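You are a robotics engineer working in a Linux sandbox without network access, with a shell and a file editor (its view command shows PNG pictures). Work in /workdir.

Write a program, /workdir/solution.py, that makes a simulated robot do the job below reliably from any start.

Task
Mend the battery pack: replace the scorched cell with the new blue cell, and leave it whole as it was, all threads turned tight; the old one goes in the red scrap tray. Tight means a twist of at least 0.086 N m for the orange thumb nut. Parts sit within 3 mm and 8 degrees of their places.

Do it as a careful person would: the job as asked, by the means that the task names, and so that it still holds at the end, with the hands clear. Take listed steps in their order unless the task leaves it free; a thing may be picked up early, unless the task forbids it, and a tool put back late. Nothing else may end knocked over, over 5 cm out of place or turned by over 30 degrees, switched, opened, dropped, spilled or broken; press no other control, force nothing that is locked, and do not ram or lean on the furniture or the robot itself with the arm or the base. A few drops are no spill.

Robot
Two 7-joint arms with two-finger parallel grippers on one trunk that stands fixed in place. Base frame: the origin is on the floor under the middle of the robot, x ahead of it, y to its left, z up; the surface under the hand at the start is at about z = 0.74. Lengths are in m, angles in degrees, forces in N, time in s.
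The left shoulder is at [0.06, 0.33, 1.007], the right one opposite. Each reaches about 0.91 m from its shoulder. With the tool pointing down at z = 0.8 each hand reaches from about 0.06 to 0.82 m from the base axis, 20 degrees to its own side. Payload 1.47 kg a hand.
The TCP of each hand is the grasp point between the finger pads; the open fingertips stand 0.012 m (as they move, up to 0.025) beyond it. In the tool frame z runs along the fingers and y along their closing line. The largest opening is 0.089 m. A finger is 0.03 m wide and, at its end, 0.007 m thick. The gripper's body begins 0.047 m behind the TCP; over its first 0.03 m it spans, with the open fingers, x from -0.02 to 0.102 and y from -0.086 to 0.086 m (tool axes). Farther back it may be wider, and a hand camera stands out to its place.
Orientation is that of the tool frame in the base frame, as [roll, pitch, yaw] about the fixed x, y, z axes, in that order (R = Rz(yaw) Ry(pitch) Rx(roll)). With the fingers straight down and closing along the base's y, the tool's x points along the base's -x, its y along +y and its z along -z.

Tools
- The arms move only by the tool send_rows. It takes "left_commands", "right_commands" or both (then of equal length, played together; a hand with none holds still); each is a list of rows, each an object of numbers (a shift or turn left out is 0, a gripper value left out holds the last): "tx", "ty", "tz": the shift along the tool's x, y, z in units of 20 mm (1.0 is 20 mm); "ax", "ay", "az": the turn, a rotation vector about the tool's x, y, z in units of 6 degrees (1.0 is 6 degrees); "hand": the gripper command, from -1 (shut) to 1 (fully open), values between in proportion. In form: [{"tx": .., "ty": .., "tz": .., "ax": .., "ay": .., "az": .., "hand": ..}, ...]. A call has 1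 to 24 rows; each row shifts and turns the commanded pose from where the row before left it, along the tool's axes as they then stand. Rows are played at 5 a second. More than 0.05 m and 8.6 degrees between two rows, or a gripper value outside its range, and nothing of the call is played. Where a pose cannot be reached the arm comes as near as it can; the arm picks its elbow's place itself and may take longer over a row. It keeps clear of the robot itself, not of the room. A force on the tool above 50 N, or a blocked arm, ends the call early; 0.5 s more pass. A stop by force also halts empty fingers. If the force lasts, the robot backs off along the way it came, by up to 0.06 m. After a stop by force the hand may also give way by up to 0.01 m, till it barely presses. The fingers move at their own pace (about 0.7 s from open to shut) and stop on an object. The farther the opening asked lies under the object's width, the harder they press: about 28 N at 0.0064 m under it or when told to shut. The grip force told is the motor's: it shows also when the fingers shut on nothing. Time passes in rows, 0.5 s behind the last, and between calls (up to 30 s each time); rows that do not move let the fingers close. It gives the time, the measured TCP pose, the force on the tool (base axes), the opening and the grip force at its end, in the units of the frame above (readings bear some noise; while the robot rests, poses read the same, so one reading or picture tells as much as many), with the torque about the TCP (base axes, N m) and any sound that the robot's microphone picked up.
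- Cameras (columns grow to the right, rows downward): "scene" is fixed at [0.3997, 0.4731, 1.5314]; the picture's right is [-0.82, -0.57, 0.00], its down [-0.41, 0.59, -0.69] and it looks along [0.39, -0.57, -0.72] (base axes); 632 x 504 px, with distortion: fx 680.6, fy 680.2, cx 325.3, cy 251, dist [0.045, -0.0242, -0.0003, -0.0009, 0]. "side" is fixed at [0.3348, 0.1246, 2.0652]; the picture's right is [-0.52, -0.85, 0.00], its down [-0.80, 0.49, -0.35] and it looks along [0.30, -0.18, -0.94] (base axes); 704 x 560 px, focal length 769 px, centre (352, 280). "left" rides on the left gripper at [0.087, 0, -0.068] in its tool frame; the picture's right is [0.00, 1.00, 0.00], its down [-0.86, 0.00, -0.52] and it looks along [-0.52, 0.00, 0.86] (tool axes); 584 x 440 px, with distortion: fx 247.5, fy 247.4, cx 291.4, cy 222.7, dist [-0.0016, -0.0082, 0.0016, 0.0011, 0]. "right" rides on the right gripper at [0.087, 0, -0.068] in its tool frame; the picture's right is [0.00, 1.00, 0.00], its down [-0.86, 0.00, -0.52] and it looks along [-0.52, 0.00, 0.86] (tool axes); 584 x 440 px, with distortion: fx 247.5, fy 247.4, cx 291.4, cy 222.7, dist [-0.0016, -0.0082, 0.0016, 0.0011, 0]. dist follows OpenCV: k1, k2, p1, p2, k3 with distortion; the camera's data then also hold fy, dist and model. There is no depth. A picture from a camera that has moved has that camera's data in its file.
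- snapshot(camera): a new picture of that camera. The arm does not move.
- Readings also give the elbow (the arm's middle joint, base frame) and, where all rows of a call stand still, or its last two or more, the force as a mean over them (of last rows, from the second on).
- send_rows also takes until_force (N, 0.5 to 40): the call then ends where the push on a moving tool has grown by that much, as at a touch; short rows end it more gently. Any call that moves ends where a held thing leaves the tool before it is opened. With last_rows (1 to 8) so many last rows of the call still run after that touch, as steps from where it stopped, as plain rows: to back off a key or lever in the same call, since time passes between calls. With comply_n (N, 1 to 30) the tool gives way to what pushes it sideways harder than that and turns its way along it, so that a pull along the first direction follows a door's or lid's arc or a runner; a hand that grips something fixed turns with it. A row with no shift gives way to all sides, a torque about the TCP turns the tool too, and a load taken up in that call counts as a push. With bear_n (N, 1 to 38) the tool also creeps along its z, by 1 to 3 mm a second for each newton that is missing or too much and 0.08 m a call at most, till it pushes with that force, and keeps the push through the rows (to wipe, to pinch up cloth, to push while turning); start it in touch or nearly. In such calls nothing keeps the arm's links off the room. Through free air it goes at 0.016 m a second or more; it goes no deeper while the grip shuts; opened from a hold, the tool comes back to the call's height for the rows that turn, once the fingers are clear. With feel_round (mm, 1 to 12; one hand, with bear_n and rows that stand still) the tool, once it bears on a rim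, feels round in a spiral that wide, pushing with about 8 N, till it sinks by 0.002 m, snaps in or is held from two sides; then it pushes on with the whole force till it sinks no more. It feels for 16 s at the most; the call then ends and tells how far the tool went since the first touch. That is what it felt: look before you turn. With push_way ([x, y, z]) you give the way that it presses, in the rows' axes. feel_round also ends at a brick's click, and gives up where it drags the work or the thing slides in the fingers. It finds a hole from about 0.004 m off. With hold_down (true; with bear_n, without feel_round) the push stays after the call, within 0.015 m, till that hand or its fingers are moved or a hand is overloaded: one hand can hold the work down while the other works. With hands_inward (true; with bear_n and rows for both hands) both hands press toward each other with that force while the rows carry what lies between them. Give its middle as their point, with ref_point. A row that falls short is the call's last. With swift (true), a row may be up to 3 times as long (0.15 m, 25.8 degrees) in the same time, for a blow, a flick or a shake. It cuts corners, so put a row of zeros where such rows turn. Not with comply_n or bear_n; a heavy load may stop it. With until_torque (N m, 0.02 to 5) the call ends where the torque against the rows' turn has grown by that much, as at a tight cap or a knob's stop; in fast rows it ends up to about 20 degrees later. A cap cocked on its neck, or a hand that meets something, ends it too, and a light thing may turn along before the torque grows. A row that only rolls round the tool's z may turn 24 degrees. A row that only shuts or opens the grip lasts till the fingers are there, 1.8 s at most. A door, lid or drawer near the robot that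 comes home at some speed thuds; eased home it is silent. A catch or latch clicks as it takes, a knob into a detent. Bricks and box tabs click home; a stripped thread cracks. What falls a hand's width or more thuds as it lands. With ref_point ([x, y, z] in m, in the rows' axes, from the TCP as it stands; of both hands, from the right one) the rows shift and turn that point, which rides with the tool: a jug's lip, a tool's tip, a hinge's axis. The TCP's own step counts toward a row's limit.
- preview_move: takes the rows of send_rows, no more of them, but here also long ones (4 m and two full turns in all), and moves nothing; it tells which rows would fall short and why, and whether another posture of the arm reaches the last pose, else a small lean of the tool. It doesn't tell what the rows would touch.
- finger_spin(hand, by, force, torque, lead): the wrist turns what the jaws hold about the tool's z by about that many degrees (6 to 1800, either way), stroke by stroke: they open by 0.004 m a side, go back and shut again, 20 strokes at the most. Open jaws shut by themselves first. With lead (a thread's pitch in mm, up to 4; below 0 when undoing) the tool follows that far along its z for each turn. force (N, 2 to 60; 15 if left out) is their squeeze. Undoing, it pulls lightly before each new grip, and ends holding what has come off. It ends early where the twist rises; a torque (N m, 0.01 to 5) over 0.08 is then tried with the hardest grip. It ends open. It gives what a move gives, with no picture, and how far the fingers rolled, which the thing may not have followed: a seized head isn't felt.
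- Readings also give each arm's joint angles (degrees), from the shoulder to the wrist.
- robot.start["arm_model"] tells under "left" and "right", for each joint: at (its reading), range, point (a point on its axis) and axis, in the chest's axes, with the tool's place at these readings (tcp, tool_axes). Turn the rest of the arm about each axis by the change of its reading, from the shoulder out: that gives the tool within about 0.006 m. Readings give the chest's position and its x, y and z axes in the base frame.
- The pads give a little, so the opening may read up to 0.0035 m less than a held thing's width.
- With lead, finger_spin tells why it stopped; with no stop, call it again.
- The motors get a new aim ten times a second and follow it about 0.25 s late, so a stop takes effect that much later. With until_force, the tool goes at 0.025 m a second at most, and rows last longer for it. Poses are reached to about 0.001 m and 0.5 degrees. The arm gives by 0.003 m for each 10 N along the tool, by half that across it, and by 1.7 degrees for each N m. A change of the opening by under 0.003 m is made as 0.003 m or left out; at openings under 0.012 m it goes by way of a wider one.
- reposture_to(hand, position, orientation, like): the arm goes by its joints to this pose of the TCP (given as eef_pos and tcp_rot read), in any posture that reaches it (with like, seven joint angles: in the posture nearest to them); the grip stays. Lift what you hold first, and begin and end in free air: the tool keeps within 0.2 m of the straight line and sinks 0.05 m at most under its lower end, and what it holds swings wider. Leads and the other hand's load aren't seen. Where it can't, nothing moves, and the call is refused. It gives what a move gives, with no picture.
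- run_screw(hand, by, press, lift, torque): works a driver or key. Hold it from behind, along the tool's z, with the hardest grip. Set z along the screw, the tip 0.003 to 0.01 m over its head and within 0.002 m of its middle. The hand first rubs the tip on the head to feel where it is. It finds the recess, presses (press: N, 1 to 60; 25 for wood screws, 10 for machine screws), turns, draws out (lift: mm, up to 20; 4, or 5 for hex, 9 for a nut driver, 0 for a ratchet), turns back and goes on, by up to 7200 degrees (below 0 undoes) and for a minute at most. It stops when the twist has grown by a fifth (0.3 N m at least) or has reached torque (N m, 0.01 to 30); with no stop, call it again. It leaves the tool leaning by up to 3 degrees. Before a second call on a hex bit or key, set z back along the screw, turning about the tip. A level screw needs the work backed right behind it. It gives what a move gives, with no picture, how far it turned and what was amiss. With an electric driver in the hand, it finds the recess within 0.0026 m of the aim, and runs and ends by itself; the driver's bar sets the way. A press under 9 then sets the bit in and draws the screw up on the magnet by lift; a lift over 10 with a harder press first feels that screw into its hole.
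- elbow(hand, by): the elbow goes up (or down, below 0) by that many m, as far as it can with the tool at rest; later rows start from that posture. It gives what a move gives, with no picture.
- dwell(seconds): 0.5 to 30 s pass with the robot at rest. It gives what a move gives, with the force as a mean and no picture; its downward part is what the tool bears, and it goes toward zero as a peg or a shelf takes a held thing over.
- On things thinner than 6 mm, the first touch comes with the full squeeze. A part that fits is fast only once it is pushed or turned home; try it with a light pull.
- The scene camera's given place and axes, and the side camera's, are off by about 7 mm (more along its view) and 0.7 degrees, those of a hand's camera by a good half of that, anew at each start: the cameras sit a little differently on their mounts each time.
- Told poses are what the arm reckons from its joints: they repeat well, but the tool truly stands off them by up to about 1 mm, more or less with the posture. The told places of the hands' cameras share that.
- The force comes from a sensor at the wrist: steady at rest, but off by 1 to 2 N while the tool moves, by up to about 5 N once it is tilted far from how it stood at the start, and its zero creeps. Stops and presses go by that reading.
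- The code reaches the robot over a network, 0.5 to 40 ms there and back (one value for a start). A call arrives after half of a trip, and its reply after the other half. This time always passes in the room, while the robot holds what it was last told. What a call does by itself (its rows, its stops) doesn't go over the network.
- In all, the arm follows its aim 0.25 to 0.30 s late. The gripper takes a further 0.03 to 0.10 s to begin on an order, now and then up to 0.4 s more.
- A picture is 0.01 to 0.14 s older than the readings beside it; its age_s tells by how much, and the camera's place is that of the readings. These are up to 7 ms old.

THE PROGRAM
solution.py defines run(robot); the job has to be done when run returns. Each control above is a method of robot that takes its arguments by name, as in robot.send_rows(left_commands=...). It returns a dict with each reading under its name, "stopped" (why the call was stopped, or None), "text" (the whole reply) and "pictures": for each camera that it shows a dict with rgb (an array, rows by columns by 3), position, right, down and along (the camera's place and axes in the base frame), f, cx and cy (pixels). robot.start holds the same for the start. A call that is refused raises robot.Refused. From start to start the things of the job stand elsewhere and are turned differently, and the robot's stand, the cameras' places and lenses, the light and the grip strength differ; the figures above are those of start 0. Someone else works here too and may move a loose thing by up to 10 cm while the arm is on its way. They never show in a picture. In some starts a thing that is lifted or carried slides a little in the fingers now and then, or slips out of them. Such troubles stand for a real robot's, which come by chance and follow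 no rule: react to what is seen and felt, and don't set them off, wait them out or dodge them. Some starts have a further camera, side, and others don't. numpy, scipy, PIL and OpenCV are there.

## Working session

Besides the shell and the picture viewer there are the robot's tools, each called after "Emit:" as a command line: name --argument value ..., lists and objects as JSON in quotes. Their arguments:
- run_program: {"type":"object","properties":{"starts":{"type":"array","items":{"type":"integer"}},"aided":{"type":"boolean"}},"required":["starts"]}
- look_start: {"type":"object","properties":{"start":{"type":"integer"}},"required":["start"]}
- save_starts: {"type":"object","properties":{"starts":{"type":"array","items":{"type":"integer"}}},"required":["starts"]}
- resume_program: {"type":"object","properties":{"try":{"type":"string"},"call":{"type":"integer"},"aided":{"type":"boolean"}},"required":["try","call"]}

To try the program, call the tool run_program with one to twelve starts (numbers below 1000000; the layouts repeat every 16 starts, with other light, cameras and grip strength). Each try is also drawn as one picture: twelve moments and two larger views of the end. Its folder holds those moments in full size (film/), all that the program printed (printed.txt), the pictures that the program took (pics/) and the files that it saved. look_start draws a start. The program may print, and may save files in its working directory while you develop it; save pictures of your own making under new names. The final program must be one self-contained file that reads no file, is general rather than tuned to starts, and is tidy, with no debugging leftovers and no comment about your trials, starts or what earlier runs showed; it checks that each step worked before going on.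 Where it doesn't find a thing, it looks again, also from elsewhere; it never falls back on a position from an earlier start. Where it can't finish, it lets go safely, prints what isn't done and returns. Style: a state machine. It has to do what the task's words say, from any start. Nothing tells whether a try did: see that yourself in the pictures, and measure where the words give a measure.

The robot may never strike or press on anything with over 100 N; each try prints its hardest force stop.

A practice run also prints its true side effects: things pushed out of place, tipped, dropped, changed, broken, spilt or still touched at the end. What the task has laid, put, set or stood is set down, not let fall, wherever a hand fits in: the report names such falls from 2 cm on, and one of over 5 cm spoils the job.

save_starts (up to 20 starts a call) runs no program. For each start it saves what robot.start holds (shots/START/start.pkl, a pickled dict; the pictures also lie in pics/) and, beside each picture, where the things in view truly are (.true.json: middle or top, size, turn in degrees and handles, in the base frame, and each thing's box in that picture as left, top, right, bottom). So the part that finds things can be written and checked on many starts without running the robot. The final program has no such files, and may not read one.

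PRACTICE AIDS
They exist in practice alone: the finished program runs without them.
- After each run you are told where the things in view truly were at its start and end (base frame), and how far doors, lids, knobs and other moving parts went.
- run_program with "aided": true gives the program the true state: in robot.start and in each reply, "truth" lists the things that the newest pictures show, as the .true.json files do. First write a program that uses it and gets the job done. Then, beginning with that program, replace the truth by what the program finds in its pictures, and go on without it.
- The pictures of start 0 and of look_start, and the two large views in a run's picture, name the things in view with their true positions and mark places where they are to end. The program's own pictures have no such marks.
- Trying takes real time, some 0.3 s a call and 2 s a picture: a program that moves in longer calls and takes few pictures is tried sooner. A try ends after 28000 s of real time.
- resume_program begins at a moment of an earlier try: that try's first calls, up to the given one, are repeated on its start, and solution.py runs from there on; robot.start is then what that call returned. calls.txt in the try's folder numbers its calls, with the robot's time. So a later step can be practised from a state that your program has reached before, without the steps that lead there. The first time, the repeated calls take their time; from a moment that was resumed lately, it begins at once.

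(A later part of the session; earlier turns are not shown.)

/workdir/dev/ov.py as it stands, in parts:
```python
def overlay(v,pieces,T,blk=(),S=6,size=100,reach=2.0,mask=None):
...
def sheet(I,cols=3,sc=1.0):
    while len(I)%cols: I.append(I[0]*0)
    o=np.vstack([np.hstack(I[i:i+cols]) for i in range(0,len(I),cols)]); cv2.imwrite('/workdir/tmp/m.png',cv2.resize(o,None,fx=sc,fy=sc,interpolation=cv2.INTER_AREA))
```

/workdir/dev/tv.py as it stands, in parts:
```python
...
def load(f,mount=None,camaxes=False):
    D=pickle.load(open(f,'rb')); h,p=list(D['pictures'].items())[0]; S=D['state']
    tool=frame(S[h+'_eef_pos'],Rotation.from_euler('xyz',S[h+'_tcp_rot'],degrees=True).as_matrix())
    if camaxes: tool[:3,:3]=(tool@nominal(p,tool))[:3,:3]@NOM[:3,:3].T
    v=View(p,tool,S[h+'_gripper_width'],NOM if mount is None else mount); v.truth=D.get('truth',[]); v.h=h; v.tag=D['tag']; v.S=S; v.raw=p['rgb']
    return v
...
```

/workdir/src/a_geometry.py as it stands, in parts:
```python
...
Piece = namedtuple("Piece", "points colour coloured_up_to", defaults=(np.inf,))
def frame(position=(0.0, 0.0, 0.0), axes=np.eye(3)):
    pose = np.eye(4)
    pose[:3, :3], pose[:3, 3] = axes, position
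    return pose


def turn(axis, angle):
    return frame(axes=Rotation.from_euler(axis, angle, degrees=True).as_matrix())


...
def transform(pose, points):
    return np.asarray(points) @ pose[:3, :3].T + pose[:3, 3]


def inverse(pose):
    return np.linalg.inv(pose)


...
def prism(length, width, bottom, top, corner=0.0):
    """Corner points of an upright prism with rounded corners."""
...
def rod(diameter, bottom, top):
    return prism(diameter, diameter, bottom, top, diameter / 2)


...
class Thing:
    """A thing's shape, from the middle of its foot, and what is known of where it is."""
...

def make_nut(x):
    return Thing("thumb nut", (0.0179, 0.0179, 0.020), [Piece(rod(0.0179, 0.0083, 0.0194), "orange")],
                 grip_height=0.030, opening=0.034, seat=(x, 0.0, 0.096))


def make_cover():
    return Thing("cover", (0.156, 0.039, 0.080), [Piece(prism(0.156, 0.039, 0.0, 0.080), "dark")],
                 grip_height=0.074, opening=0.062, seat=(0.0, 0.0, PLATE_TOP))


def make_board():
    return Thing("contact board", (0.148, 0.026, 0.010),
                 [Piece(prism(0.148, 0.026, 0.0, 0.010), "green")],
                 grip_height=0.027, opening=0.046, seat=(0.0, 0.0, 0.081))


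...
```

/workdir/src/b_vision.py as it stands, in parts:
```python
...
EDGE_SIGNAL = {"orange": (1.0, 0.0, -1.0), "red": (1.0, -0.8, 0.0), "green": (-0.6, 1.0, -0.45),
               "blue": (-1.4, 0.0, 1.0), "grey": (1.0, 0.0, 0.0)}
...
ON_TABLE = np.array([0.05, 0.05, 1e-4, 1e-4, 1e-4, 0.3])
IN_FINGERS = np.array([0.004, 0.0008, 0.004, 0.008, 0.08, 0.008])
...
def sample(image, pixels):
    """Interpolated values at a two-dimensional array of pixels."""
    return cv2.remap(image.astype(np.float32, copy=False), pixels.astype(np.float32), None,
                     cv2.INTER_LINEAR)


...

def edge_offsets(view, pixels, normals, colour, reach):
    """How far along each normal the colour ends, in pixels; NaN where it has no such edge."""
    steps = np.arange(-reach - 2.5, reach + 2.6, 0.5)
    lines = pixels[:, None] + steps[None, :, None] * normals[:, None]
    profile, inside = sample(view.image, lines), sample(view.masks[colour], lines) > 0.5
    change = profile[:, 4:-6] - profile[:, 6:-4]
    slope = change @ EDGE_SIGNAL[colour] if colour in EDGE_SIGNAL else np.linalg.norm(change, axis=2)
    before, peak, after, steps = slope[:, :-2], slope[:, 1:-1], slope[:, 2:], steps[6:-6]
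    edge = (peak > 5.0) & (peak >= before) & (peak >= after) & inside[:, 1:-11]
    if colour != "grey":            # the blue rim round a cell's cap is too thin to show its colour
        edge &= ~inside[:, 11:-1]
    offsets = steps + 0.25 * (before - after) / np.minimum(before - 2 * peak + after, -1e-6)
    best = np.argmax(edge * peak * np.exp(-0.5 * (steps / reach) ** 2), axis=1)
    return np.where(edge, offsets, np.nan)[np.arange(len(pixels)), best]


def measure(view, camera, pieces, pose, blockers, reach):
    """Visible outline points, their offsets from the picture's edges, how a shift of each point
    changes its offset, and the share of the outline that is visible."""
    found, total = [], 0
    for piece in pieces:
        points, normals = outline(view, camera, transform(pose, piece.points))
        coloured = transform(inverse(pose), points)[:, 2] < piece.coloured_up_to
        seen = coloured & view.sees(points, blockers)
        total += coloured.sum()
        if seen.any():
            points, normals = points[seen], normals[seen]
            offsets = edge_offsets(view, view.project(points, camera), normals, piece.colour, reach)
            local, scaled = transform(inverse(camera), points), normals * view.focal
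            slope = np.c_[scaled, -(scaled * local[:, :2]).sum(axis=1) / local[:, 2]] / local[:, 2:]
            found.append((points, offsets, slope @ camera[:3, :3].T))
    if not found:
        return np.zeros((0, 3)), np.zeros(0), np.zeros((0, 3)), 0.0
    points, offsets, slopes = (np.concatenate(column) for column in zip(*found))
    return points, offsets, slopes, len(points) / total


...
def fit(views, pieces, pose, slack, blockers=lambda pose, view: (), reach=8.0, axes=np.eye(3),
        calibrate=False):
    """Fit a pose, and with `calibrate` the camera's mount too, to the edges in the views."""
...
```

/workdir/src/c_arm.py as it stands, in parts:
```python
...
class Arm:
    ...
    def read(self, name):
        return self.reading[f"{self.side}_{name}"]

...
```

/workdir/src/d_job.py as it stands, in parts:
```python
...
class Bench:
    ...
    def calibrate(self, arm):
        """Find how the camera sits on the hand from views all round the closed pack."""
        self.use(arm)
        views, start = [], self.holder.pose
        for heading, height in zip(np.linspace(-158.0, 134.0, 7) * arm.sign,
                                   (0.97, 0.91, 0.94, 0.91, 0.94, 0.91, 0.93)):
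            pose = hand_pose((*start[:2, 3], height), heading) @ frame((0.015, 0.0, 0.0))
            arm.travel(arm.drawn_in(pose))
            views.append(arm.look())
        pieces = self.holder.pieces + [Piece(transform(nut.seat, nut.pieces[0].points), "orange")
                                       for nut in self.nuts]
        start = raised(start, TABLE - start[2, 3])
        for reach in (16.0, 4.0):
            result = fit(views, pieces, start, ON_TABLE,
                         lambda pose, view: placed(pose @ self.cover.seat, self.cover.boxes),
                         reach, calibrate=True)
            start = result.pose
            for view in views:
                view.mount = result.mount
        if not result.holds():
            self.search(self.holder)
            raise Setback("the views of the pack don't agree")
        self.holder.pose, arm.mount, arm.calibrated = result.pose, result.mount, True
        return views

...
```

```bash
cd /workdir && cat dev/ov.py dev/tv.py build.sh; ls runs/015_start7 | head -60; grep -n "SNAP\|grasp\|fit " runs/015_start7/log.txt | head -110 | cut -c1-200
```

```text
def overlay(v,pieces,T,blk=(),S=6,size=100,reach=2.0,mask=None):
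    c=v.project(transform(T,np.vstack([p.points for p in pieces]))); c0=(c.min(0)+c.max(0))/2
    size=max(size,int((c.max(0)-c.min(0)).max()+20)); S=600/size
    M=np.array([[S,0,300-S*c0[0]],[0,S,300-S*c0[1]]])
    im=cv2.warpAffine(v.image[:,:,::-1].clip(0,255).astype(np.uint8),M,(600,600),flags=cv2.INTER_CUBIC)
    if mask:
        m=cv2.warpAffine(v.masks[mask].astype(np.uint8)*255,M,(600,600),flags=cv2.INTER_LINEAR)>127
        cv2.drawContours(im,cv2.findContours(m.astype(np.uint8),cv2.RETR_LIST,cv2.CHAIN_APPROX_NONE)[0],-1,(255,0,255),1)
    for p in pieces:
        X,n=outline(v,v.camera,transform(T,p.points)); uv=v.project(X); seen=v.sees(X,blk); o=edge_offsets(v,uv,n,p.colour,reach)
        for a,nn,s,oo in zip(uv,n,seen,o):
            q=tuple(np.round(M@np.r_[a,1]).astype(int))
            if not s: cv2.circle(im,q,1,(128,128,128),-1)
            elif np.isnan(oo): cv2.circle(im,q,2,(0,0,255),-1)
            else: cv2.circle(im,q,2,(0,255,0),-1); cv2.line(im,q,tuple(np.round(M@np.r_[a+nn*oo*2,1]).astype(int)),(0,255,255),1)
    return im
def sheet(I,cols=3,sc=1.0):
    while len(I)%cols: I.append(I[0]*0)
    o=np.vstack([np.hstack(I[i:i+cols]) for i in range(0,len(I),cols)]); cv2.imwrite('/workdir/tmp/m.png',cv2.resize(o,None,fx=sc,fy=sc,interpolation=cv2.INTER_AREA))
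import sys,pickle,glob,time
exec(open('/workdir/src/a_geometry.py').read()+open('/workdir/src/b_vision.py').read())
np.set_printoptions(precision=2, suppress=True, linewidth=170)
def nominal(p,tool):
    U,_,V=np.linalg.svd(np.array([p['right'],p['down'],p['along']]).T); return inverse(tool)@frame(p['position'],U@V)
NOM=frame((0.087,0,-0.068),np.array([[0,1,0],[-0.856,0,-0.517],[-0.517,0,0.856]]).T/1.0)
def load(f,mount=None,camaxes=False):
    D=pickle.load(open(f,'rb')); h,p=list(D['pictures'].items())[0]; S=D['state']
    tool=frame(S[h+'_eef_pos'],Rotation.from_euler('xyz',S[h+'_tcp_rot'],degrees=True).as_matrix())
    if camaxes: tool[:3,:3]=(tool@nominal(p,tool))[:3,:3]@NOM[:3,:3].T
    v=View(p,tool,S[h+'_gripper_width'],NOM if mount is None else mount); v.truth=D.get('truth',[]); v.h=h; v.tag=D['tag']; v.S=S; v.raw=p['rgb']
    return v
def true_pose(v,name,k=0):
    t=[t for t in v.truth if name in t['name'] and 'centre' in t]
    if len(t)<=k: return None
    t=t[k]; return frame((*t['centre'][:2],t['foot_top_z'][0]))@turn('z',t['yaw'])
H=make_holder(); N=[make_nut(x) for x in (-STUD_X,STUD_X)]; C=make_cover()
PACK=H.pieces+[Piece(transform(n.seat,n.pieces[0].points),'orange') for n in N]
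def pack_block(T,view=None): return placed(T,[block(0.156,0.039,0.016,0.096)])
def calib(start,h,camaxes=False,sel=None):
    V=[load(f,camaxes=camaxes) for f in sorted(glob.glob(f'/workdir/runs/014_start{start}/snap*_{h}*.pkl')) if 'cal' in f or 'mid' in f or 'survey' in f]
    T0=true_pose(V[1],'holder')
    if sel: V=[V[i] for i in sel]
    F=fit(V,PACK,T0,ON_TABLE,pack_block,reach=14,calibrate=True)
    for v in V: v.mount=F.mount
    F=fit(V,PACK,F.pose,ON_TABLE,pack_block,reach=4,calibrate=True)
    for v in V: v.mount=F.mount
    return V,F,T0
if __name__=='__main__':
  for ca in (False,True):
    E=[]
    for s in (0,4,5,8,10,12):
        for h in 'lr':
            t=time.time(); V,F,T0=calib(s,h,ca); t=time.time()-t
            S=[fit([v],H.pieces,F.pose,ON_TABLE,pack_block,reach=4) for v in V[1:]]
            e=np.array([np.r_[(f.pose-F.pose)[:2,3]*1e3,yaw_of(f.pose)-yaw_of(F.pose)] for f in S]); E.append(e)
            print(s,h,(F.mount-NOM)[:3,3]*1e3,(F.pose-T0)[:2,3]*1e3,'%.2f sup %.2f vis %.2f t %.1f'%(yaw_of(F.pose)-yaw_of(T0),F.support,F.visible,t),'single max',abs(e).max(0),np.array([f.support for f in S]),np.array([f.visible for f in S]))
    print('rms',np.sqrt((np.vstack(E)**2).mean(0)))
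#!/bin/bash
cd /workdir
cat src/a_geometry.py src/b_vision.py src/c_arm.py src/d_job.py src/e_fsm.py > solution.py
[ "$1" = final ] || cat dev/hook.py "$@" >> solution.py
python -c "import ast;ast.parse(open('solution.py').read())" && wc -l solution.py
calls.txt
film
film.png
log.txt
pics
printed.txt
snap000_survey.pkl
snap001_survey.pkl
snap002_survey.pkl
snap003_survey.pkl
snap004_calibrate.pkl
snap005_calibrate.pkl
snap006_calibrate.pkl
snap007_calibrate.pkl
snap008_calibrate.pkl
snap009_calibrate.pkl
snap010_calibrate.pkl
snap011_calibrate.pkl
snap012_calibrate.pkl
snap013_calibrate.pkl
snap014_calibrate.pkl
snap015_calibrate.pkl
snap016_calibrate.pkl
snap017_calibrate.pkl
snap018_undo_nut.pkl
snap019_undo_nut.pkl
snap020_undo_nut.pkl
snap021_empty_hands.pkl
snap022_empty_hands.pkl
snap023_undo_nut.pkl
snap024_undo_nut.pkl
snap025_undo_nut.pkl
snap026_undo_nut.pkl
snap027_lift_cover.pkl
snap028_lift_cover.pkl
snap029_lift_cover.pkl
snap030_lift_cover.pkl
snap031_lift_board.pkl
snap032_lift_board.pkl
snap033_lift_board.pkl
snap034_lift_board.pkl
snap035_inspect_cells.pkl
snap036_scrap_cell.pkl
snap037_scrap_cell.pkl
snap038_scrap_cell.pkl
snap039_scrap_cell.pkl
snap040_fit_cell.pkl
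snap041_fit_cell.pkl
snap042_fit_cell.pkl
snap043_fit_cell.pkl
snap044_fit_cell.pkl
snap045_fit_board.pkl
snap046_fit_board.pkl
snap047_fit_board.pkl
snap048_fit_board.pkl
snap049_fit_board.pkl
snap050_fit_board.pkl
snap051_fit_board.pkl
snap052_fit_board.pkl
snap053_fit_board.pkl
3:#3 SNAP 0 survey/look
5:#5 SNAP 1 survey/look
8:#8 SNAP 2 survey/look
10:#10 SNAP 3 survey/look
11:   fit cell holder 1 sup 1.00 vis 0.55 [517.2 -56.9 739.7] yaw -90.5 TRUE-ERR [1.17 2.13 0.23] yaw 0.5 tilt 0
13:#12 SNAP 4 calibrate/calibrate/look
15:#14 SNAP 5 calibrate/calibrate/look
17:#16 SNAP 6 calibrate/calibrate/look
19:#18 SNAP 7 calibrate/calibrate/look
21:#20 SNAP 8 calibrate/calibrate/look
23:#22 SNAP 9 calibrate/calibrate/look
25:#24 SNAP 10 calibrate/calibrate/look
31:#28 SNAP 11 calibrate/calibrate/look
33:#30 SNAP 12 calibrate/calibrate/look
35:#32 SNAP 13 calibrate/calibrate/look
37:#34 SNAP 14 calibrate/calibrate/look
39:#36 SNAP 15 calibrate/calibrate/look
41:#38 SNAP 16 calibrate/calibrate/look
43:#40 SNAP 17 calibrate/calibrate/look
46:   fit new cell 1 sup 0.97 vis 1.00 [571.9 149.4 740. ] yaw -9.1 TRUE-ERR [ 3.92 -0.59 -3.5 ] yaw 0.0 tilt 0
47:   fit scrap tray 1 sup 0.00 vis 0.22 [922.  26. 740.] yaw -160.0 TRUE-ERR [302. 271.   0.] yaw -47.0 tilt 0
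48:   fit scrap tray 1 sup 0.56 vis 0.37 [ 638.9 -236.1  740. ] yaw -23.7 TRUE-ERR [18.9   8.91  0.  ] yaw 89.3 tilt 0
52:#44 SNAP 18 undo_nut/reach_for/close_in/look
53:   fit cell holder 1 sup 1.00 vis 0.55 [515.2 -58.9 740. ] yaw -91.0 TRUE-ERR [-0.82  0.06  0.49] yaw -0.0 tilt 0
56:#47 SNAP 19 undo_nut/reach_for/close_in/look
57:   fit cell holder 2 sup 1.00 vis 0.55 [515.  -58.8 740. ] yaw -91.0 TRUE-ERR [-1.01  0.15  0.49] yaw -0.0 tilt 0
119:#109 SNAP 20 undo_nut/park/look
141:#111 SNAP 21 empty_hands/park/look
161:   grasp thumb nut change [-6.41  0.2   5.26] [ 0.01 -7.48  0.  ] now [-6.41  0.2  35.26] TRUE-ERR [ 3.88  3.29 -4.12] yaw 0.0 tilt 1
169:#119 SNAP 22 empty_hands/park/look
170:   fit thumb nut 1 sup 0.94 vis 1.00 [362.6  44.9 740. ] yaw -150.4 TRUE-ERR [ 0.57 -0.13 -0.03] yaw 0.0 tilt 0
175:#124 SNAP 23 undo_nut/reach_for/close_in/look
176:   fit cell holder 1 sup 1.00 vis 0.55 [515.7 -57.9 740. ] yaw -89.5 TRUE-ERR [-0.32  0.14  0.49] yaw 0.5 tilt 0
179:#127 SNAP 24 undo_nut/reach_for/close_in/look
180:   fit cell holder 2 sup 1.00 vis 0.55 [515.7 -57.9 740. ] yaw -89.6 TRUE-ERR [-0.26  0.08  0.49] yaw 0.4 tilt 0
241:#188 SNAP 25 undo_nut/park/look
243:   grasp thumb nut change [-3.07  0.1   2.22] [ 0.01 -2.55 -0.  ] now [-3.07  0.1  32.22] TRUE-ERR [ 2.9  -1.48 -2.43] yaw 0.0 tilt 0
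250:#195 SNAP 26 undo_nut/park/look
251:   fit thumb nut 1 sup 0.96 vis 1.00 [ 365.5 -159.3  740. ] yaw 155.9 TRUE-ERR [ 0.5  -0.29 -0.03] yaw 0.0 tilt 0
255:#199 SNAP 27 lift_cover/lift_off/take/reach_for/close_in/look
256:   fit cell holder 1 sup 1.00 vis 0.56 [516.4 -58.6 740. ] yaw -89.7 TRUE-ERR [0.44 0.37 0.51] yaw 0.3 tilt 0
259:#202 SNAP 28 lift_cover/lift_off/take/reach_for/close_in/look
260:   fit cell holder 2 sup 1.00 vis 0.87 [516.3 -58.6 740. ] yaw -89.8 TRUE-ERR [0.32 0.4  0.51] yaw 0.2 tilt 0
268:#210 SNAP 29 lift_cover/lift_off/park/look
289:   grasp cover change [-0.31  0.06  0.33] [-0.   -0.05  0.01] now [ 0.09  0.06 73.23] TRUE-ERR [ 0.24 -0.04 -0.03] yaw 0.5 tilt 0
296:#217 SNAP 30 lift_cover/lift_off/park/look
297:   fit cover 1 sup 0.65 vis 1.00 [ 354.5 -240.4  739.9] yaw -25.2 TRUE-ERR [ 1.45 -1.44 -0.05] yaw -0.2 tilt 0
298:   fit cover 1 sup 0.63 vis 1.00 [ 361.  -243.5  740. ] yaw -25.1 TRUE-ERR [ 7.97 -4.51 -0.05] yaw -0.1 tilt 0
299:   fit cover 1 sup 0.39 vis 0.89 [ 403.6 -263.5  740. ] yaw -25.1 TRUE-ERR [ 50.56 -24.48  -0.04] yaw -0.1 tilt 0
304:#221 SNAP 31 lift_board/lift_off/take/reach_for/close_in/look
305:   fit cell holder 1 sup 1.00 vis 0.61 [515.9 -58.2 740. ] yaw -89.6 TRUE-ERR [-0.06  0.81  0.5 ] yaw 0.4 tilt 0
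308:#224 SNAP 32 lift_board/lift_off/take/reach_for/close_in/look
309:   fit cell holder 2 sup 1.00 vis 0.92 [516.2 -58.5 740. ] yaw -89.7 TRUE-ERR [0.18 0.49 0.5 ] yaw 0.3 tilt 0
316:#231 SNAP 33 lift_board/lift_off/park/look
318:   grasp contact board change [-1.94  0.1   0.68] [ 0.28 -0.15 -0.23] now [-2.04  0.1  27.48] TRUE-ERR [ 1.96 -0.31 -0.38] yaw 0.2 tilt 0
325:#238 SNAP 34 lift_board/lift_off/park/look
326:   fit contact board 1 sup 0.99 vis 1.00 [352.8 -62.4 740. ] yaw -24.9 TRUE-ERR [ 0.84 -0.42  0.02] yaw 0.1 tilt 0
330:#242 SNAP 35 inspect_cells/cell_tops/look
331:   fit cell holder 1 sup 1.00 vis 0.61 [516.2 -59.  740. ] yaw -89.6 TRUE-ERR [0.21 0.03 0.5 ] yaw 0.4 tilt 0
334:#245 SNAP 36 scrap_cell/take/reach_for/close_in/look
335:   fit cell holder 1 sup 1.00 vis 0.62 [515.8 -58.4 740. ] yaw -89.7 TRUE-ERR [-0.21  0.65  0.51] yaw 0.3 tilt 0
338:#248 SNAP 37 scrap_cell/take/reach_for/close_in/look
339:   fit cell holder 2 sup 1.00 vis 0.94 [516.1 -58.6 740. ] yaw -89.8 TRUE-ERR [0.06 0.36 0.52] yaw 0.2 tilt 0
347:#256 SNAP 38 scrap_cell/close_in/look
348:   fit scrap tray 1 sup 0.38 vis 1.00 [ 640.  -235.1  740. ] yaw -23.1 TRUE-ERR [20.02  9.94  0.  ] yaw 89.9 tilt 0
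349:   fit scrap tray 1 sup 0.92 vis 0.88 [ 620.9 -243.   740.1] yaw -113.1 TRUE-ERR [0.9  1.97 0.11] yaw -0.1 tilt 0
352:   grasp scorched cell change [-0.37  0.14 -0.02] [-0.13 -0.16  0.  ] now [-0.2   0.14 63.56] TRUE-ERR [-0.03 -0.19  0.24] yaw 0.0 tilt 0
355:#259 SNAP 39 scrap_cell/close_in/look
356:   fit scrap tray 2 sup 0.70 vis 0.87 [ 620.5 -243.9  740.2] yaw -113.0 TRUE-ERR [0.54 1.1  0.18] yaw -0.0 tilt 0
368:#271 SNAP 40 fit_cell/install/take/reach_for/close_in/look
369:   fit new cell 1 sup 0.85 vis 1.00 [567.2 152.5 740. ] yaw -9.6 TRUE-ERR [-0.82  2.54 -3.5 ] yaw 0.0 tilt 0
372:#274 SNAP 41 fit_cell/install/take/reach_for/close_in/look
373:   fit new cell 2 sup 0.94 vis 1.00 [568.4 151.1 744. ] yaw -7.4 TRUE-ERR [0.43 1.1  0.47] yaw 0.0 tilt 0
380:#281 SNAP 42 fit_cell/install/close_in/look
381:   fit cell holder 1 sup 1.00 vis 0.62 [515.6 -59.  740. ] yaw -90.4 TRUE-ERR [-0.42 -0.04  0.5 ] yaw -0.4 tilt 0
383:   grasp new cell change [-2.01  0.2   3.5 ] [-0.2   0.44 -0.01] now [-2.01  0.2  68.04] TRUE-ERR [ 0.02  2.79 -4.03] yaw 0.0 tilt 0
387:#285 SNAP 43 fit_cell/install/close_in/look
388:   fit cell holder 2 sup 1.00 vis 0.93 [515.8 -59.  740. ] yaw -90.4 TRUE-ERR [-0.22  0.04  0.49] yaw -0.4 tilt 0
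390:   grasp new cell change [ 2.67 -0.17 -3.31] [0.45 0.23 0.01] now [ 0.66  0.03 64.72] TRUE-ERR [ 0.09 -0.4  -0.73] yaw 0.0 tilt 1
401:#296 SNAP 44 fit_cell/cell_tops/look
402:   fit cell holder 1 sup 1.00 vis 0.61 [516.4 -58.8 740. ] yaw -89.6 TRUE-ERR [0.43 0.2  0.5 ] yaw 0.4 tilt 0
405:#299 SNAP 45 fit_board/install/take/reach_for/close_in/look
406:   fit contact board 1 sup 0.60 vis 1.00 [350.7 -64.2 740. ] yaw -25.1 TRUE-ERR [-1.27 -2.21 -0.03] yaw -0.1 tilt 0
407:   fit contact board 1 sup 0.58 vis 1.00 [350.8 -64.2 740. ] yaw -25.4 TRUE-ERR [-1.2  -2.16 -0.03] yaw -0.4 tilt 0
410:#302 SNAP 46 fit_board/install/take/reach_for/close_in/search/look
411:   fit contact board 1 sup 0.98 vis 1.00 [352.2 -62.6 740. ] yaw -24.9 TRUE-ERR [ 0.25 -0.57 -0.  ] yaw 0.1 tilt 0
414:#305 SNAP 47 fit_board/install/take/reach_for/close_in/look
415:   fit contact board 1 sup 0.56 vis 1.00 [351.3 -64.1 740. ] yaw -25.2 TRUE-ERR [-0.74 -2.13 -0.03] yaw -0.2 tilt 0
416:   fit contact board 1 sup 0.52 vis 1.00 [351.2 -64.1 740. ] yaw -24.9 TRUE-ERR [-0.76 -2.13 -0.03] yaw 0.1 tilt 0
419:#308 SNAP 48 fit_board/install/take/reach_for/close_in/search/look
420:   fit contact board 1 sup 0.97 vis 1.00 [352.5 -62.5 740. ] yaw -25.0 TRUE-ERR [ 0.51 -0.46 -0.  ] yaw 0.0 tilt 0
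423:#311 SNAP 49 fit_board/install/take/reach_for/close_in/look
424:   fit contact board 1 sup 0.58 vis 1.00 [351.2 -64.2 740. ] yaw -25.2 TRUE-ERR [-0.79 -2.21 -0.03] yaw -0.2 tilt 0
425:   fit contact board 1 sup 0.58 vis 1.00 [351.3 -64.2 740. ] yaw -24.9 TRUE-ERR [-0.71 -2.23 -0.03] yaw 0.1 tilt 0
428:#314 SNAP 50 fit_board/install/take/reach_for/close_in/search/look
429:   fit contact board 1 sup 0.94 vis 1.00 [352.3 -62.6 740. ] yaw -25.0 TRUE-ERR [ 0.34 -0.57  0.  ] yaw 0.0 tilt 0
432:#317 SNAP 51 fit_board/install/take/reach_for/close_in/look
433:   fit contact board 1 sup 0.54 vis 1.00 [351.2 -64.2 740. ] yaw -25.6 TRUE-ERR [-0.85 -2.21 -0.03] yaw -0.6 tilt 0
434:   fit contact board 1 sup 0.56 vis 1.00 [351.2 -64.2 740. ] yaw -25.3 TRUE-ERR [-0.85 -2.18 -0.03] yaw -0.3 tilt 0
437:#320 SNAP 52 fit_board/install/take/reach_for/close_in/search/look
438:   fit contact board 1 sup 0.95 vis 1.00 [352.6 -62.5 740. ] yaw -25.0 TRUE-ERR [ 0.58 -0.54  0.  ] yaw 0.0 tilt 0
441:#323 SNAP 53 fit_board/install/take/reach_for/close_in/look
442:   fit contact board 1 sup 0.58 vis 1.00 [351.2 -63.9 740. ] yaw -25.1 TRUE-ERR [-0.81 -1.91 -0.02] yaw -0.1 tilt 0
443:   fit contact board 1 sup 0.58 vis 1.00 [351.2 -64.  740. ] yaw -25.4 TRUE-ERR [-0.84 -1.97 -0.02] yaw -0.4 tilt 0
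446:#326 SNAP 54 fit_board/install/take/reach_for/close_in/search/look
447:   fit contact board 1 sup 0.98 vis 1.00 [352.4 -62.6 740. ] yaw -24.9 TRUE-ERR [ 0.44 -0.57 -0.  ] yaw 0.1 tilt 0
451:#329 SNAP 55 fit_board/install/take/reach_for/close_in/look
452:   fit contact board 1 sup 0.60 vis 1.00 [351.2 -64.  740. ] yaw -24.9 TRUE-ERR [-0.78 -1.97 -0.02] yaw 0.1 tilt 0
453:   fit contact board 1 sup 0.58 vis 1.00 [351.2 -64.  740. ] yaw -24.9 TRUE-ERR [-0.77 -2.   -0.03] yaw 0.1 tilt 0
456:#332 SNAP 56 fit_board/install/take/reach_for/close_in/search/look
```

```bash
cd /workdir && cat > dev/sv.py <<'E'
# helpers for snaps saved by the hook
exec(open('/workdir/dev/tv.py').read().split("if __name__")[0]); exec(open('/workdir/dev/ov.py').read())
MAKE={'thumb nut':lambda:make_nut(0),'cover':make_cover,'contact board':make_board,'new cell':make_new_cell,'scorched cell':make_old_cell,'scrap tray':make_scrap_tray,'cell holder':make_holder}
def snap(run,i):
    f=glob.glob(f'/workdir/runs/{run}*/snap{i:03d}_*.pkl')[0] if not str(run).endswith('.pkl') else run
    D=pickle.load(open(f,'rb')); v=load(f,D['mount']); v.D=D; return v
def tp(v,name,near=None):
    key={'new cell':'blue cell'}.get(name,name)
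    c=[t for t in v.truth if key in t['name'] and 'foot_top_z' in t]
    if not c: return None
    near=v.tool[:3,3] if near is None else near
    t=min(c,key=lambda t:np.linalg.norm(np.array(t['centre'])-near))
    return frame((*t['centre'][:2],t['foot_top_z'][0]))@turn('z',t['yaw'])
E
cat > tmp/t.py <<'E'
exec(open('/workdir/dev/sv.py').read())
I=[]
for i,n in ((45,'contact board'),(33,'contact board'),(20,'thumb nut'),(25,'thumb nut'),(29,'cover'),(30,'cover')):
    v=snap('015',i); t=MAKE[n](); T=tp(v,n)
    I.append(overlay(v,t.pieces,T,mask=t.pieces[0].colour))
sheet(I,3,1.0)
E
python tmp/t.py
```

```text
(no output)
```

View /workdir/tmp/m.png

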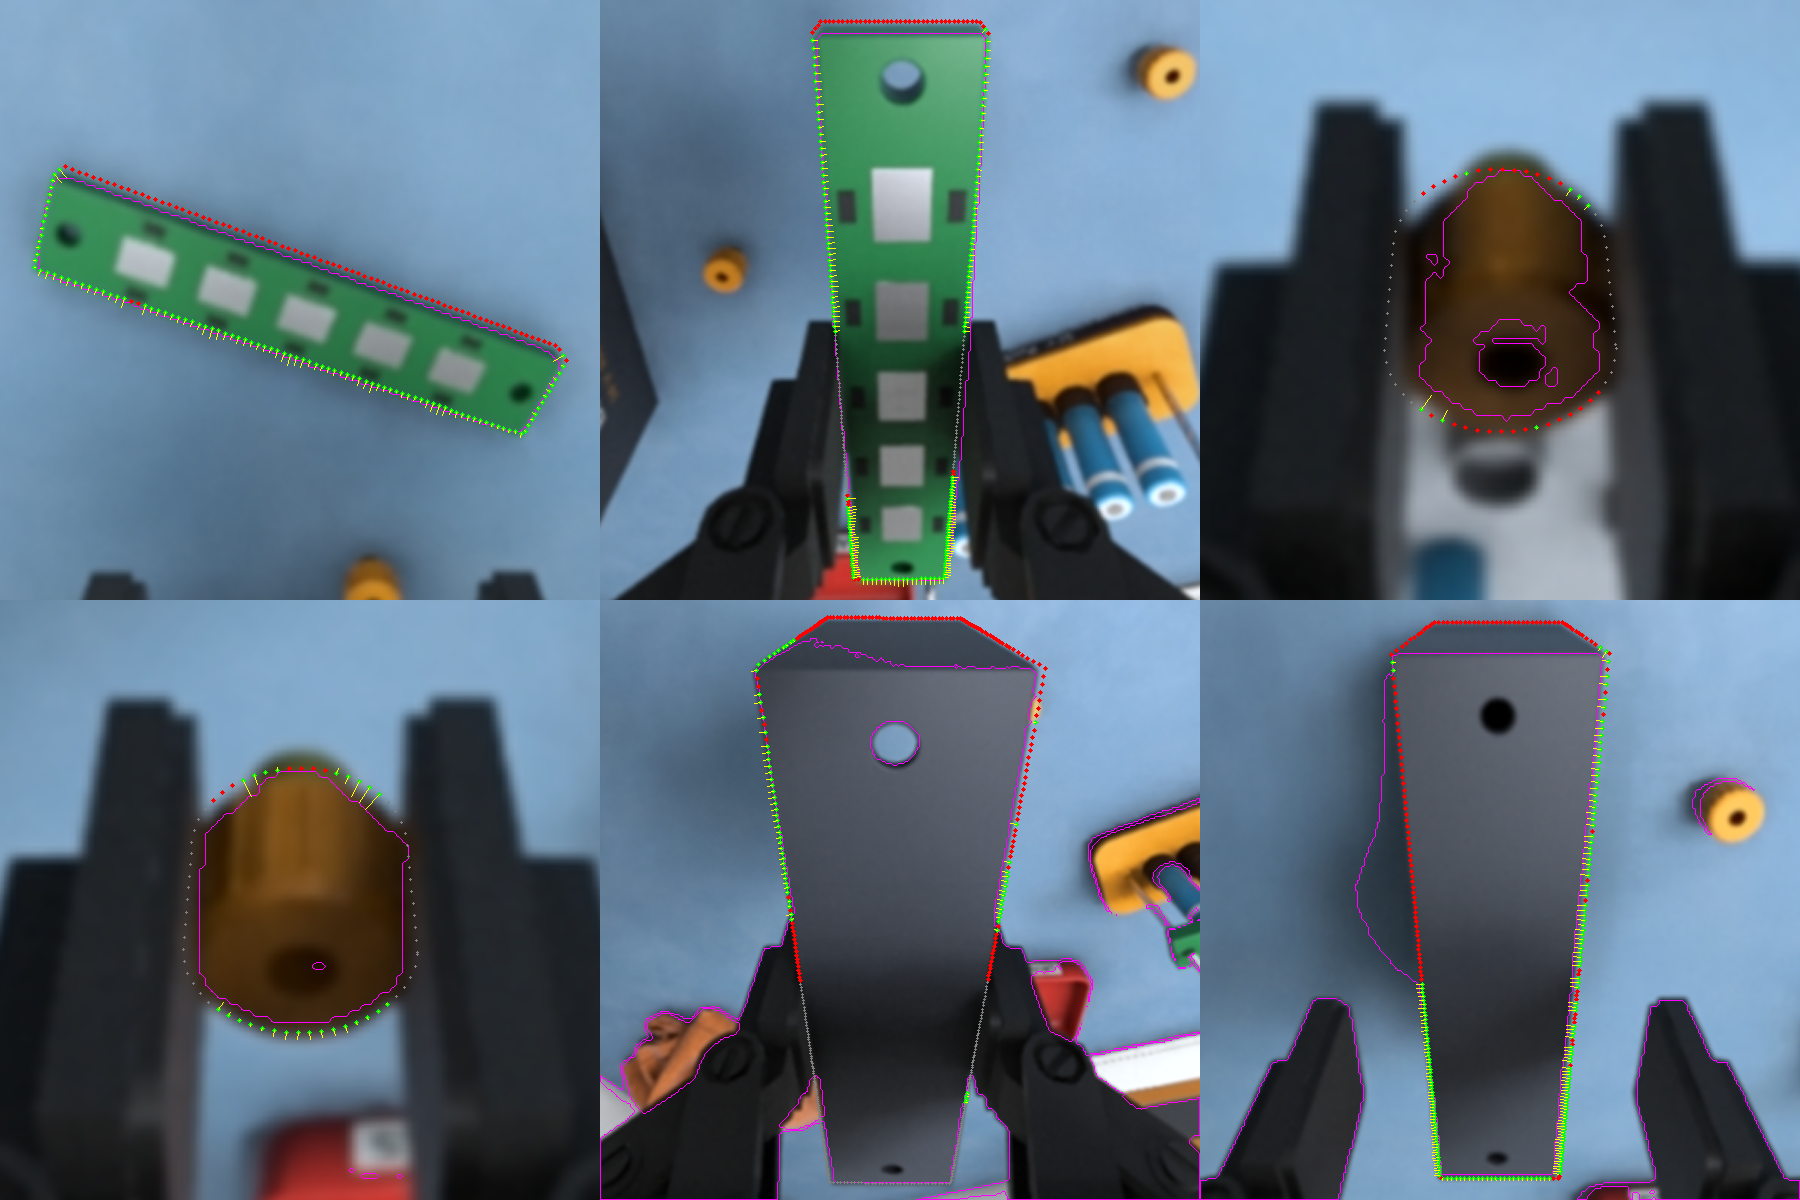

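```bash
cd /workdir && python - <<'E'
import re
p='src/b_vision.py'; s=open(p).read()
old=s[s.index("def edge_offsets"):s.index("def measure")]
new='''def edge_offsets(view, pixels, normals, colour, reach):
    """How far along each normal the colour ends, in pixels; NaN where it has no such edge."""
    steps = np.arange(-reach - 4.0, reach + 4.1, 0.5)
    lines = pixels[:, None] + steps[None, :, None] * normals[:, None]
    profile = sample(view.image, lines)
    change = profile[:, 6:-8] - profile[:, 8:-6]
    slope = change @ EDGE_SIGNAL[colour] if colour in EDGE_SIGNAL else np.linalg.norm(change, axis=2)
    before, peak, after, steps = slope[:, :-2], slope[:, 1:-1], slope[:, 2:], steps[8:-8]
    edge = (peak > 5.0) & (peak >= before) & (peak >= after)
    if colour is not None:
        coloured = sample(view.masks[colour], lines) > 0.5
        edge &= coloured[:, :-16] | coloured[:, 3:-13]
        if colour not in ("grey", "dark"):      # these also lie round the parts that have them
            edge &= ~coloured[:, 13:-3]
    offsets = steps + 0.25 * (before - after) / np.minimum(before - 2 * peak + after, -1e-6)
    best = np.argmax(edge * peak * np.exp(-0.5 * (steps / reach) ** 2), axis=1)
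    return np.where(edge, offsets, np.nan)[np.arange(len(pixels)), best]


'''
s=s.replace(old,new); open(p,'w').write(s)
p='src/a_geometry.py'; s=open(p).read()
s=s.replace('''[Piece(prism(0.156, 0.039, 0.0, 0.080), "dark")],''','''[Piece(prism(0.156, 0.039, 0.080, 0.080), "dark"), Piece(prism(0.156, 0.039, 0.0, 0.080), None)],''')
s=s.replace('Piece(prism(0.148, 0.026, 0.0, 0.010), "green")','Piece(prism(0.148, 0.026, 0.009, 0.010), "green")')
s=s.replace('[Piece(rod(0.0179, 0.0083, 0.0194), "orange")]','[Piece(np.vstack([rod(0.0179, 0.0083, 0.0194), rod(0.0088, 0.0002, 0.0002)]), "orange")]')
open(p,'w').write(s)
E
cat > tmp/t.py <<'E'
exec(open('/workdir/dev/sv.py').read())
I=[]
for i,n in ((45,'contact board'),(33,'contact board'),(20,'thumb nut'),(25,'thumb nut'),(29,'cover'),(30,'cover'),(42,'new cell'),(43,'new cell'),(40,'new cell')):
    v=snap('015',i); t=MAKE[n](); T=tp(v,n,(v.tool@v.D['grasp'])[:3,3] if v.D['held']==n else None)
    I.append(overlay(v,t.pieces,T,mask=t.pieces[0].colour))
    held=v.D['held']==n
    F=fit([v],t.pieces,T,IN_FINGERS if held else ON_TABLE,axes=v.tool[:3,:3] if held else np.eye(3),reach=6)
    print(i,n,'sup %.2f'%F.support,(inverse(v.tool)@F.pose-inverse(v.tool)@T)[:3,3]*1e3)
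sheet(I,3,0.9)
E
python tmp/t.py; python dev/tv.py | grep -v "^\[" | cut -c1-110 | head -13
```

```text
45 contact board sup 0.90 [-0.28 -0.34  0.  ]
33 contact board sup 0.99 [-0.48  0.42  0.13]
20 thumb nut sup 1.00 [-3.2   0.63  3.01]
25 thumb nut sup 1.00 [-3.88  0.18  3.08]
29 cover sup 0.97 [-0.46  0.18  0.34]
30 cover sup 0.88 [-0.36 -0.65  0.05]
42 new cell sup 0.82 [-2.47  0.08  3.23]
43 new cell sup 0.93 [ 0.09 -0.22  0.11]
40 new cell sup 0.95 [-0.61 -1.25  0.01]
0 l [-1.31  0.97  6.92] [-0.2  -0.43] -0.48 sup 0.95 vis 0.89 t 0.3 single max [0.38 0.5  0.16] [0.98 1.   1. 
0 r [ 5.17 -2.99 -4.76] [-0.21 -0.17] -0.20 sup 0.96 vis 0.70 t 0.3 single max [0.39 0.19 0.22] [0.99 1.   1. 
4 l [-3.21 -0.67 -3.38] [ 0.44 -0.03] -0.21 sup 0.94 vis 0.69 t 0.3 single max [0.27 0.14 0.09] [0.99 1.   1. 
4 r [-2.16  4.08  3.71] [0.52 0.15] -0.43 sup 0.92 vis 0.68 t 0.3 single max [0.17 0.35 0.04] [0.97 0.99 1.   
5 l [ 3.1  -0.82 -7.03] [-0.21 -0.46] 0.16 sup 0.94 vis 0.69 t 0.3 single max [0.23 0.22 0.11] [1.   1.   1.  
5 r [-0.01  0.37 -2.13] [-0.25  0.21] 0.34 sup 0.89 vis 0.69 t 0.3 single max [0.44 0.26 0.17] [1. 1. 1. 1. 1.
8 l [-0.92 -2.35 -7.65] [0.2  0.17] -0.10 sup 0.86 vis 0.69 t 0.3 single max [0.27 0.23 0.25] [1.   1.   1.   
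8 r [ 3.26 -0.22  0.66] [ 0.02 -0.81] 0.03 sup 0.86 vis 0.69 t 0.3 single max [0.17 0.26 0.26] [1. 1. 1. 1. 1.
10 l [-0.94  2.51 -0.88] [-0.   -0.47] 0.25 sup 0.96 vis 0.90 t 0.3 single max [0.29 0.37 0.21] [0.99 1.   1. 
10 r [-4.38  0.38  5.11] [ 0.11 -0.89] 0.49 sup 0.92 vis 0.89 t 0.3 single max [0.28 0.37 0.17] [1.   1.   1. 
12 l [ 0.59  2.67 -4.53] [-0.32  0.59] 0.17 sup 0.90 vis 0.90 t 0.3 single max [0.24 0.28 0.11] [1. 1. 1. 1. 1
12 r [-0.88 -1.68 -0.39] [0.1 0.4] 0.22 sup 0.85 vis 0.89 t 0.3 single max [0.23 0.2  0.15] [1.  1.  1.  1.  1
rms [0.16 0.17 0.1 ]
```

View /workdir/tmp/m.png

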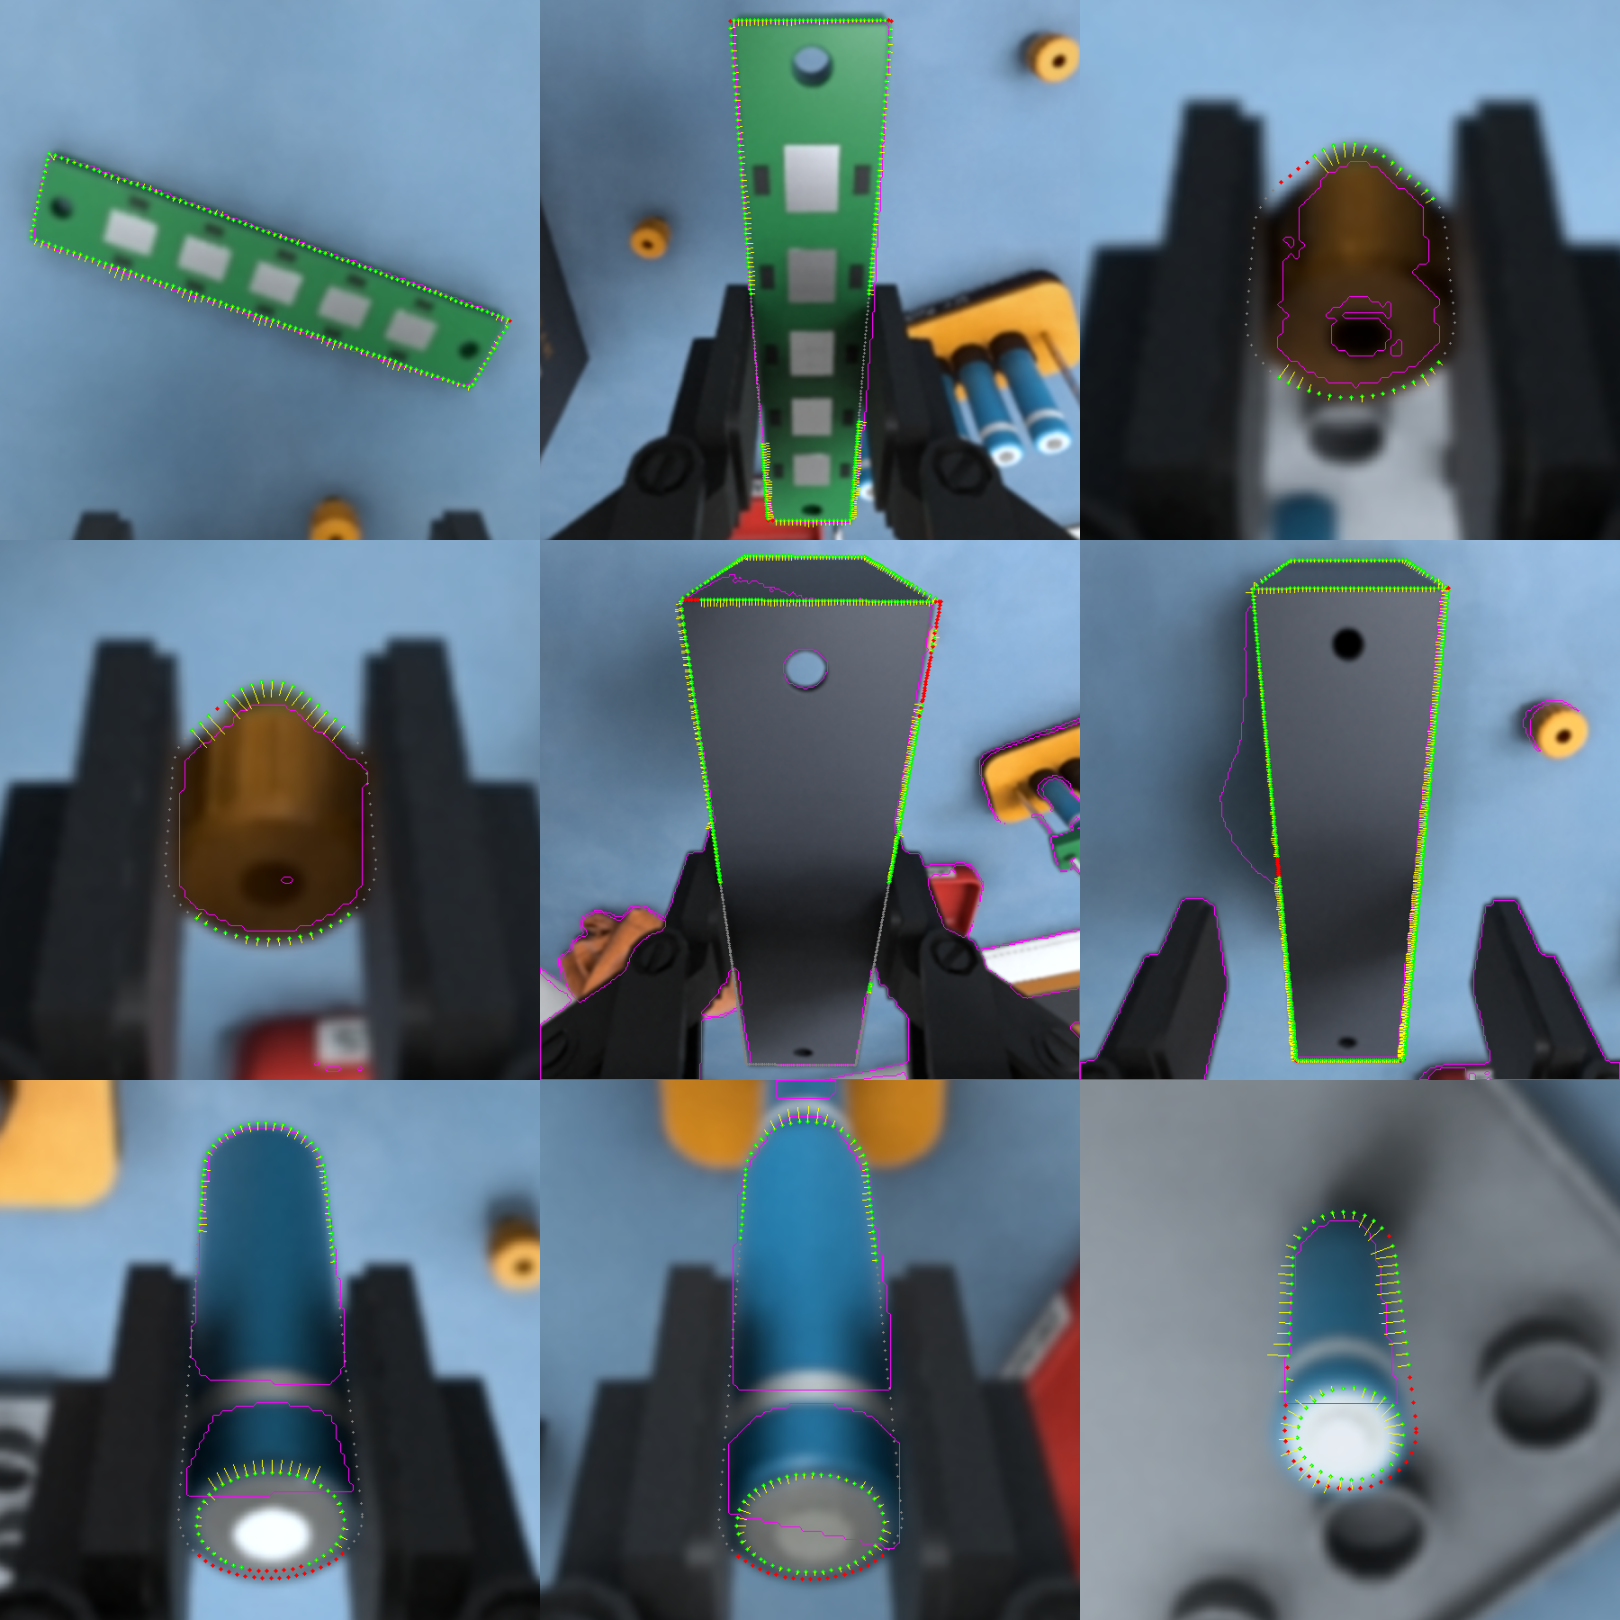

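```bash
cd /workdir && cat dev/td.py; python - <<'E'
p='src/a_geometry.py'; s=open(p).read()
s=s.replace('''def make_nut(x):
    return Thing("thumb nut", (0.0179, 0.0179, 0.020), [Piece(np.vstack([rod(0.0179, 0.0083, 0.0194), rod(0.0088, 0.0002, 0.0002)]), "orange")],
''','''NUT_HEAD = rod(0.0179, 0.0083, 0.0194)


def make_nut(x):
    with_collar = np.vstack([NUT_HEAD, rod(0.0085, 0.0005, 0.0005)])
    return Thing("thumb nut", (0.0179, 0.0179, 0.020), [Piece(with_collar, "orange")],
''')
open(p,'w').write(s)
p='src/d_job.py'; s=open(p).read()
s=s.replace('''[Piece(transform(nut.seat, nut.pieces[0].points), "orange")
                                       for nut in self.nuts]''','''[Piece(transform(nut.seat, NUT_HEAD), "orange") for nut in self.nuts]''')
open(p,'w').write(s)
p='dev/tv.py'; s=open(p).read()
s=s.replace("n.pieces[0].points","NUT_HEAD"); open(p,'w').write(s)
E
python dev/td.py | cut -c1-200 | tail -60
```

```text
exec(open('/workdir/dev/tv.py').read().split("if __name__")[0])
CELL=make_new_cell(); SC=make_scrap_tray()
def det(v,th,blk,own=lambda T:[],slack=ON_TABLE,reach=10):
    out=[]
    for g in guesses(v,th,WORK_AREA,blk):
        f=fit([v],th.pieces,g,slack,lambda T:blk+own(T),reach=reach); out.append(f)
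    return out
def rep(name,fs,T0):
    t=[f for f in fs if apart(f.pose,T0)<0.025]; o=[f for f in fs if apart(f.pose,T0)>=0.025 and f.visible>0.3]
    return name+' '+' '.join('d%.1f s%.2f v%.2f'%(apart(f.pose,T0)*1e3,f.support,f.visible) for f in t[:1])+(' [%.2f]'%max(f.support for f in o) if o else '')
for s in (0,4,5,8,10,12):
    for h in 'lr':
        V,F,T0=calib(s,h)
        fs=sorted(glob.glob(f'/workdir/runs/014_start{s}/snap*_{h}*.pkl'))
        v=load(fs[0]); t=time.time()
        print(s,h,'cal sup %.2f'%F.support,rep('uncal pack',det(v,H,[],pack_block,ON_TABLE+[0,0,0.005,0,0,0]),T0),'%.1fs'%(time.time()-t))
        for f in [fs[0],fs[2]]+fs[7:]:
            v=load(f,F.mount); blk=placed(F.pose,H.boxes)+pack_block(F.pose); o=[]
            for th,n in ((CELL,'blue cell'),(SC,'scrap')):
                T=true_pose(v,n)
                o.append(rep(n,det(v,th,blk,slack=ON_TABLE+[0,0,0.002*(th is CELL),0,0,0]),T if T is not None else np.eye(4)))
            o.append(rep('nut',det(v,N[0],blk+placed(F.pose@N[0].seat,N[0].boxes)+placed(F.pose@N[1].seat,N[0].boxes)),T0))
            print('    ',v.tag,' ;; '.join(o))Traceback (most recent call last):
  File "/workdir/dev/td.py", line 16, in <module>
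    print(s,h,'cal sup %.2f'%F.support,rep('uncal pack',det(v,H,[],pack_block,ON_TABLE+[0,0,0.005,0,0,0]),T0),'%.1fs'%(time.time()-t))
                                                        ~~~^^^^^^^^^^^^^^^^^^^^^^^^^^^^^^^^^^^^^^^^^^^^^^
  File "/workdir/dev/td.py", line 6, in det
    f=fit([v],th.pieces,g,slack,lambda T:blk+own(T),reach=reach); out.append(f)
  File "<string>", line 392, in fit
TypeError: det.<locals>.<lambda>() takes 1 positional argument but 2 were given
```

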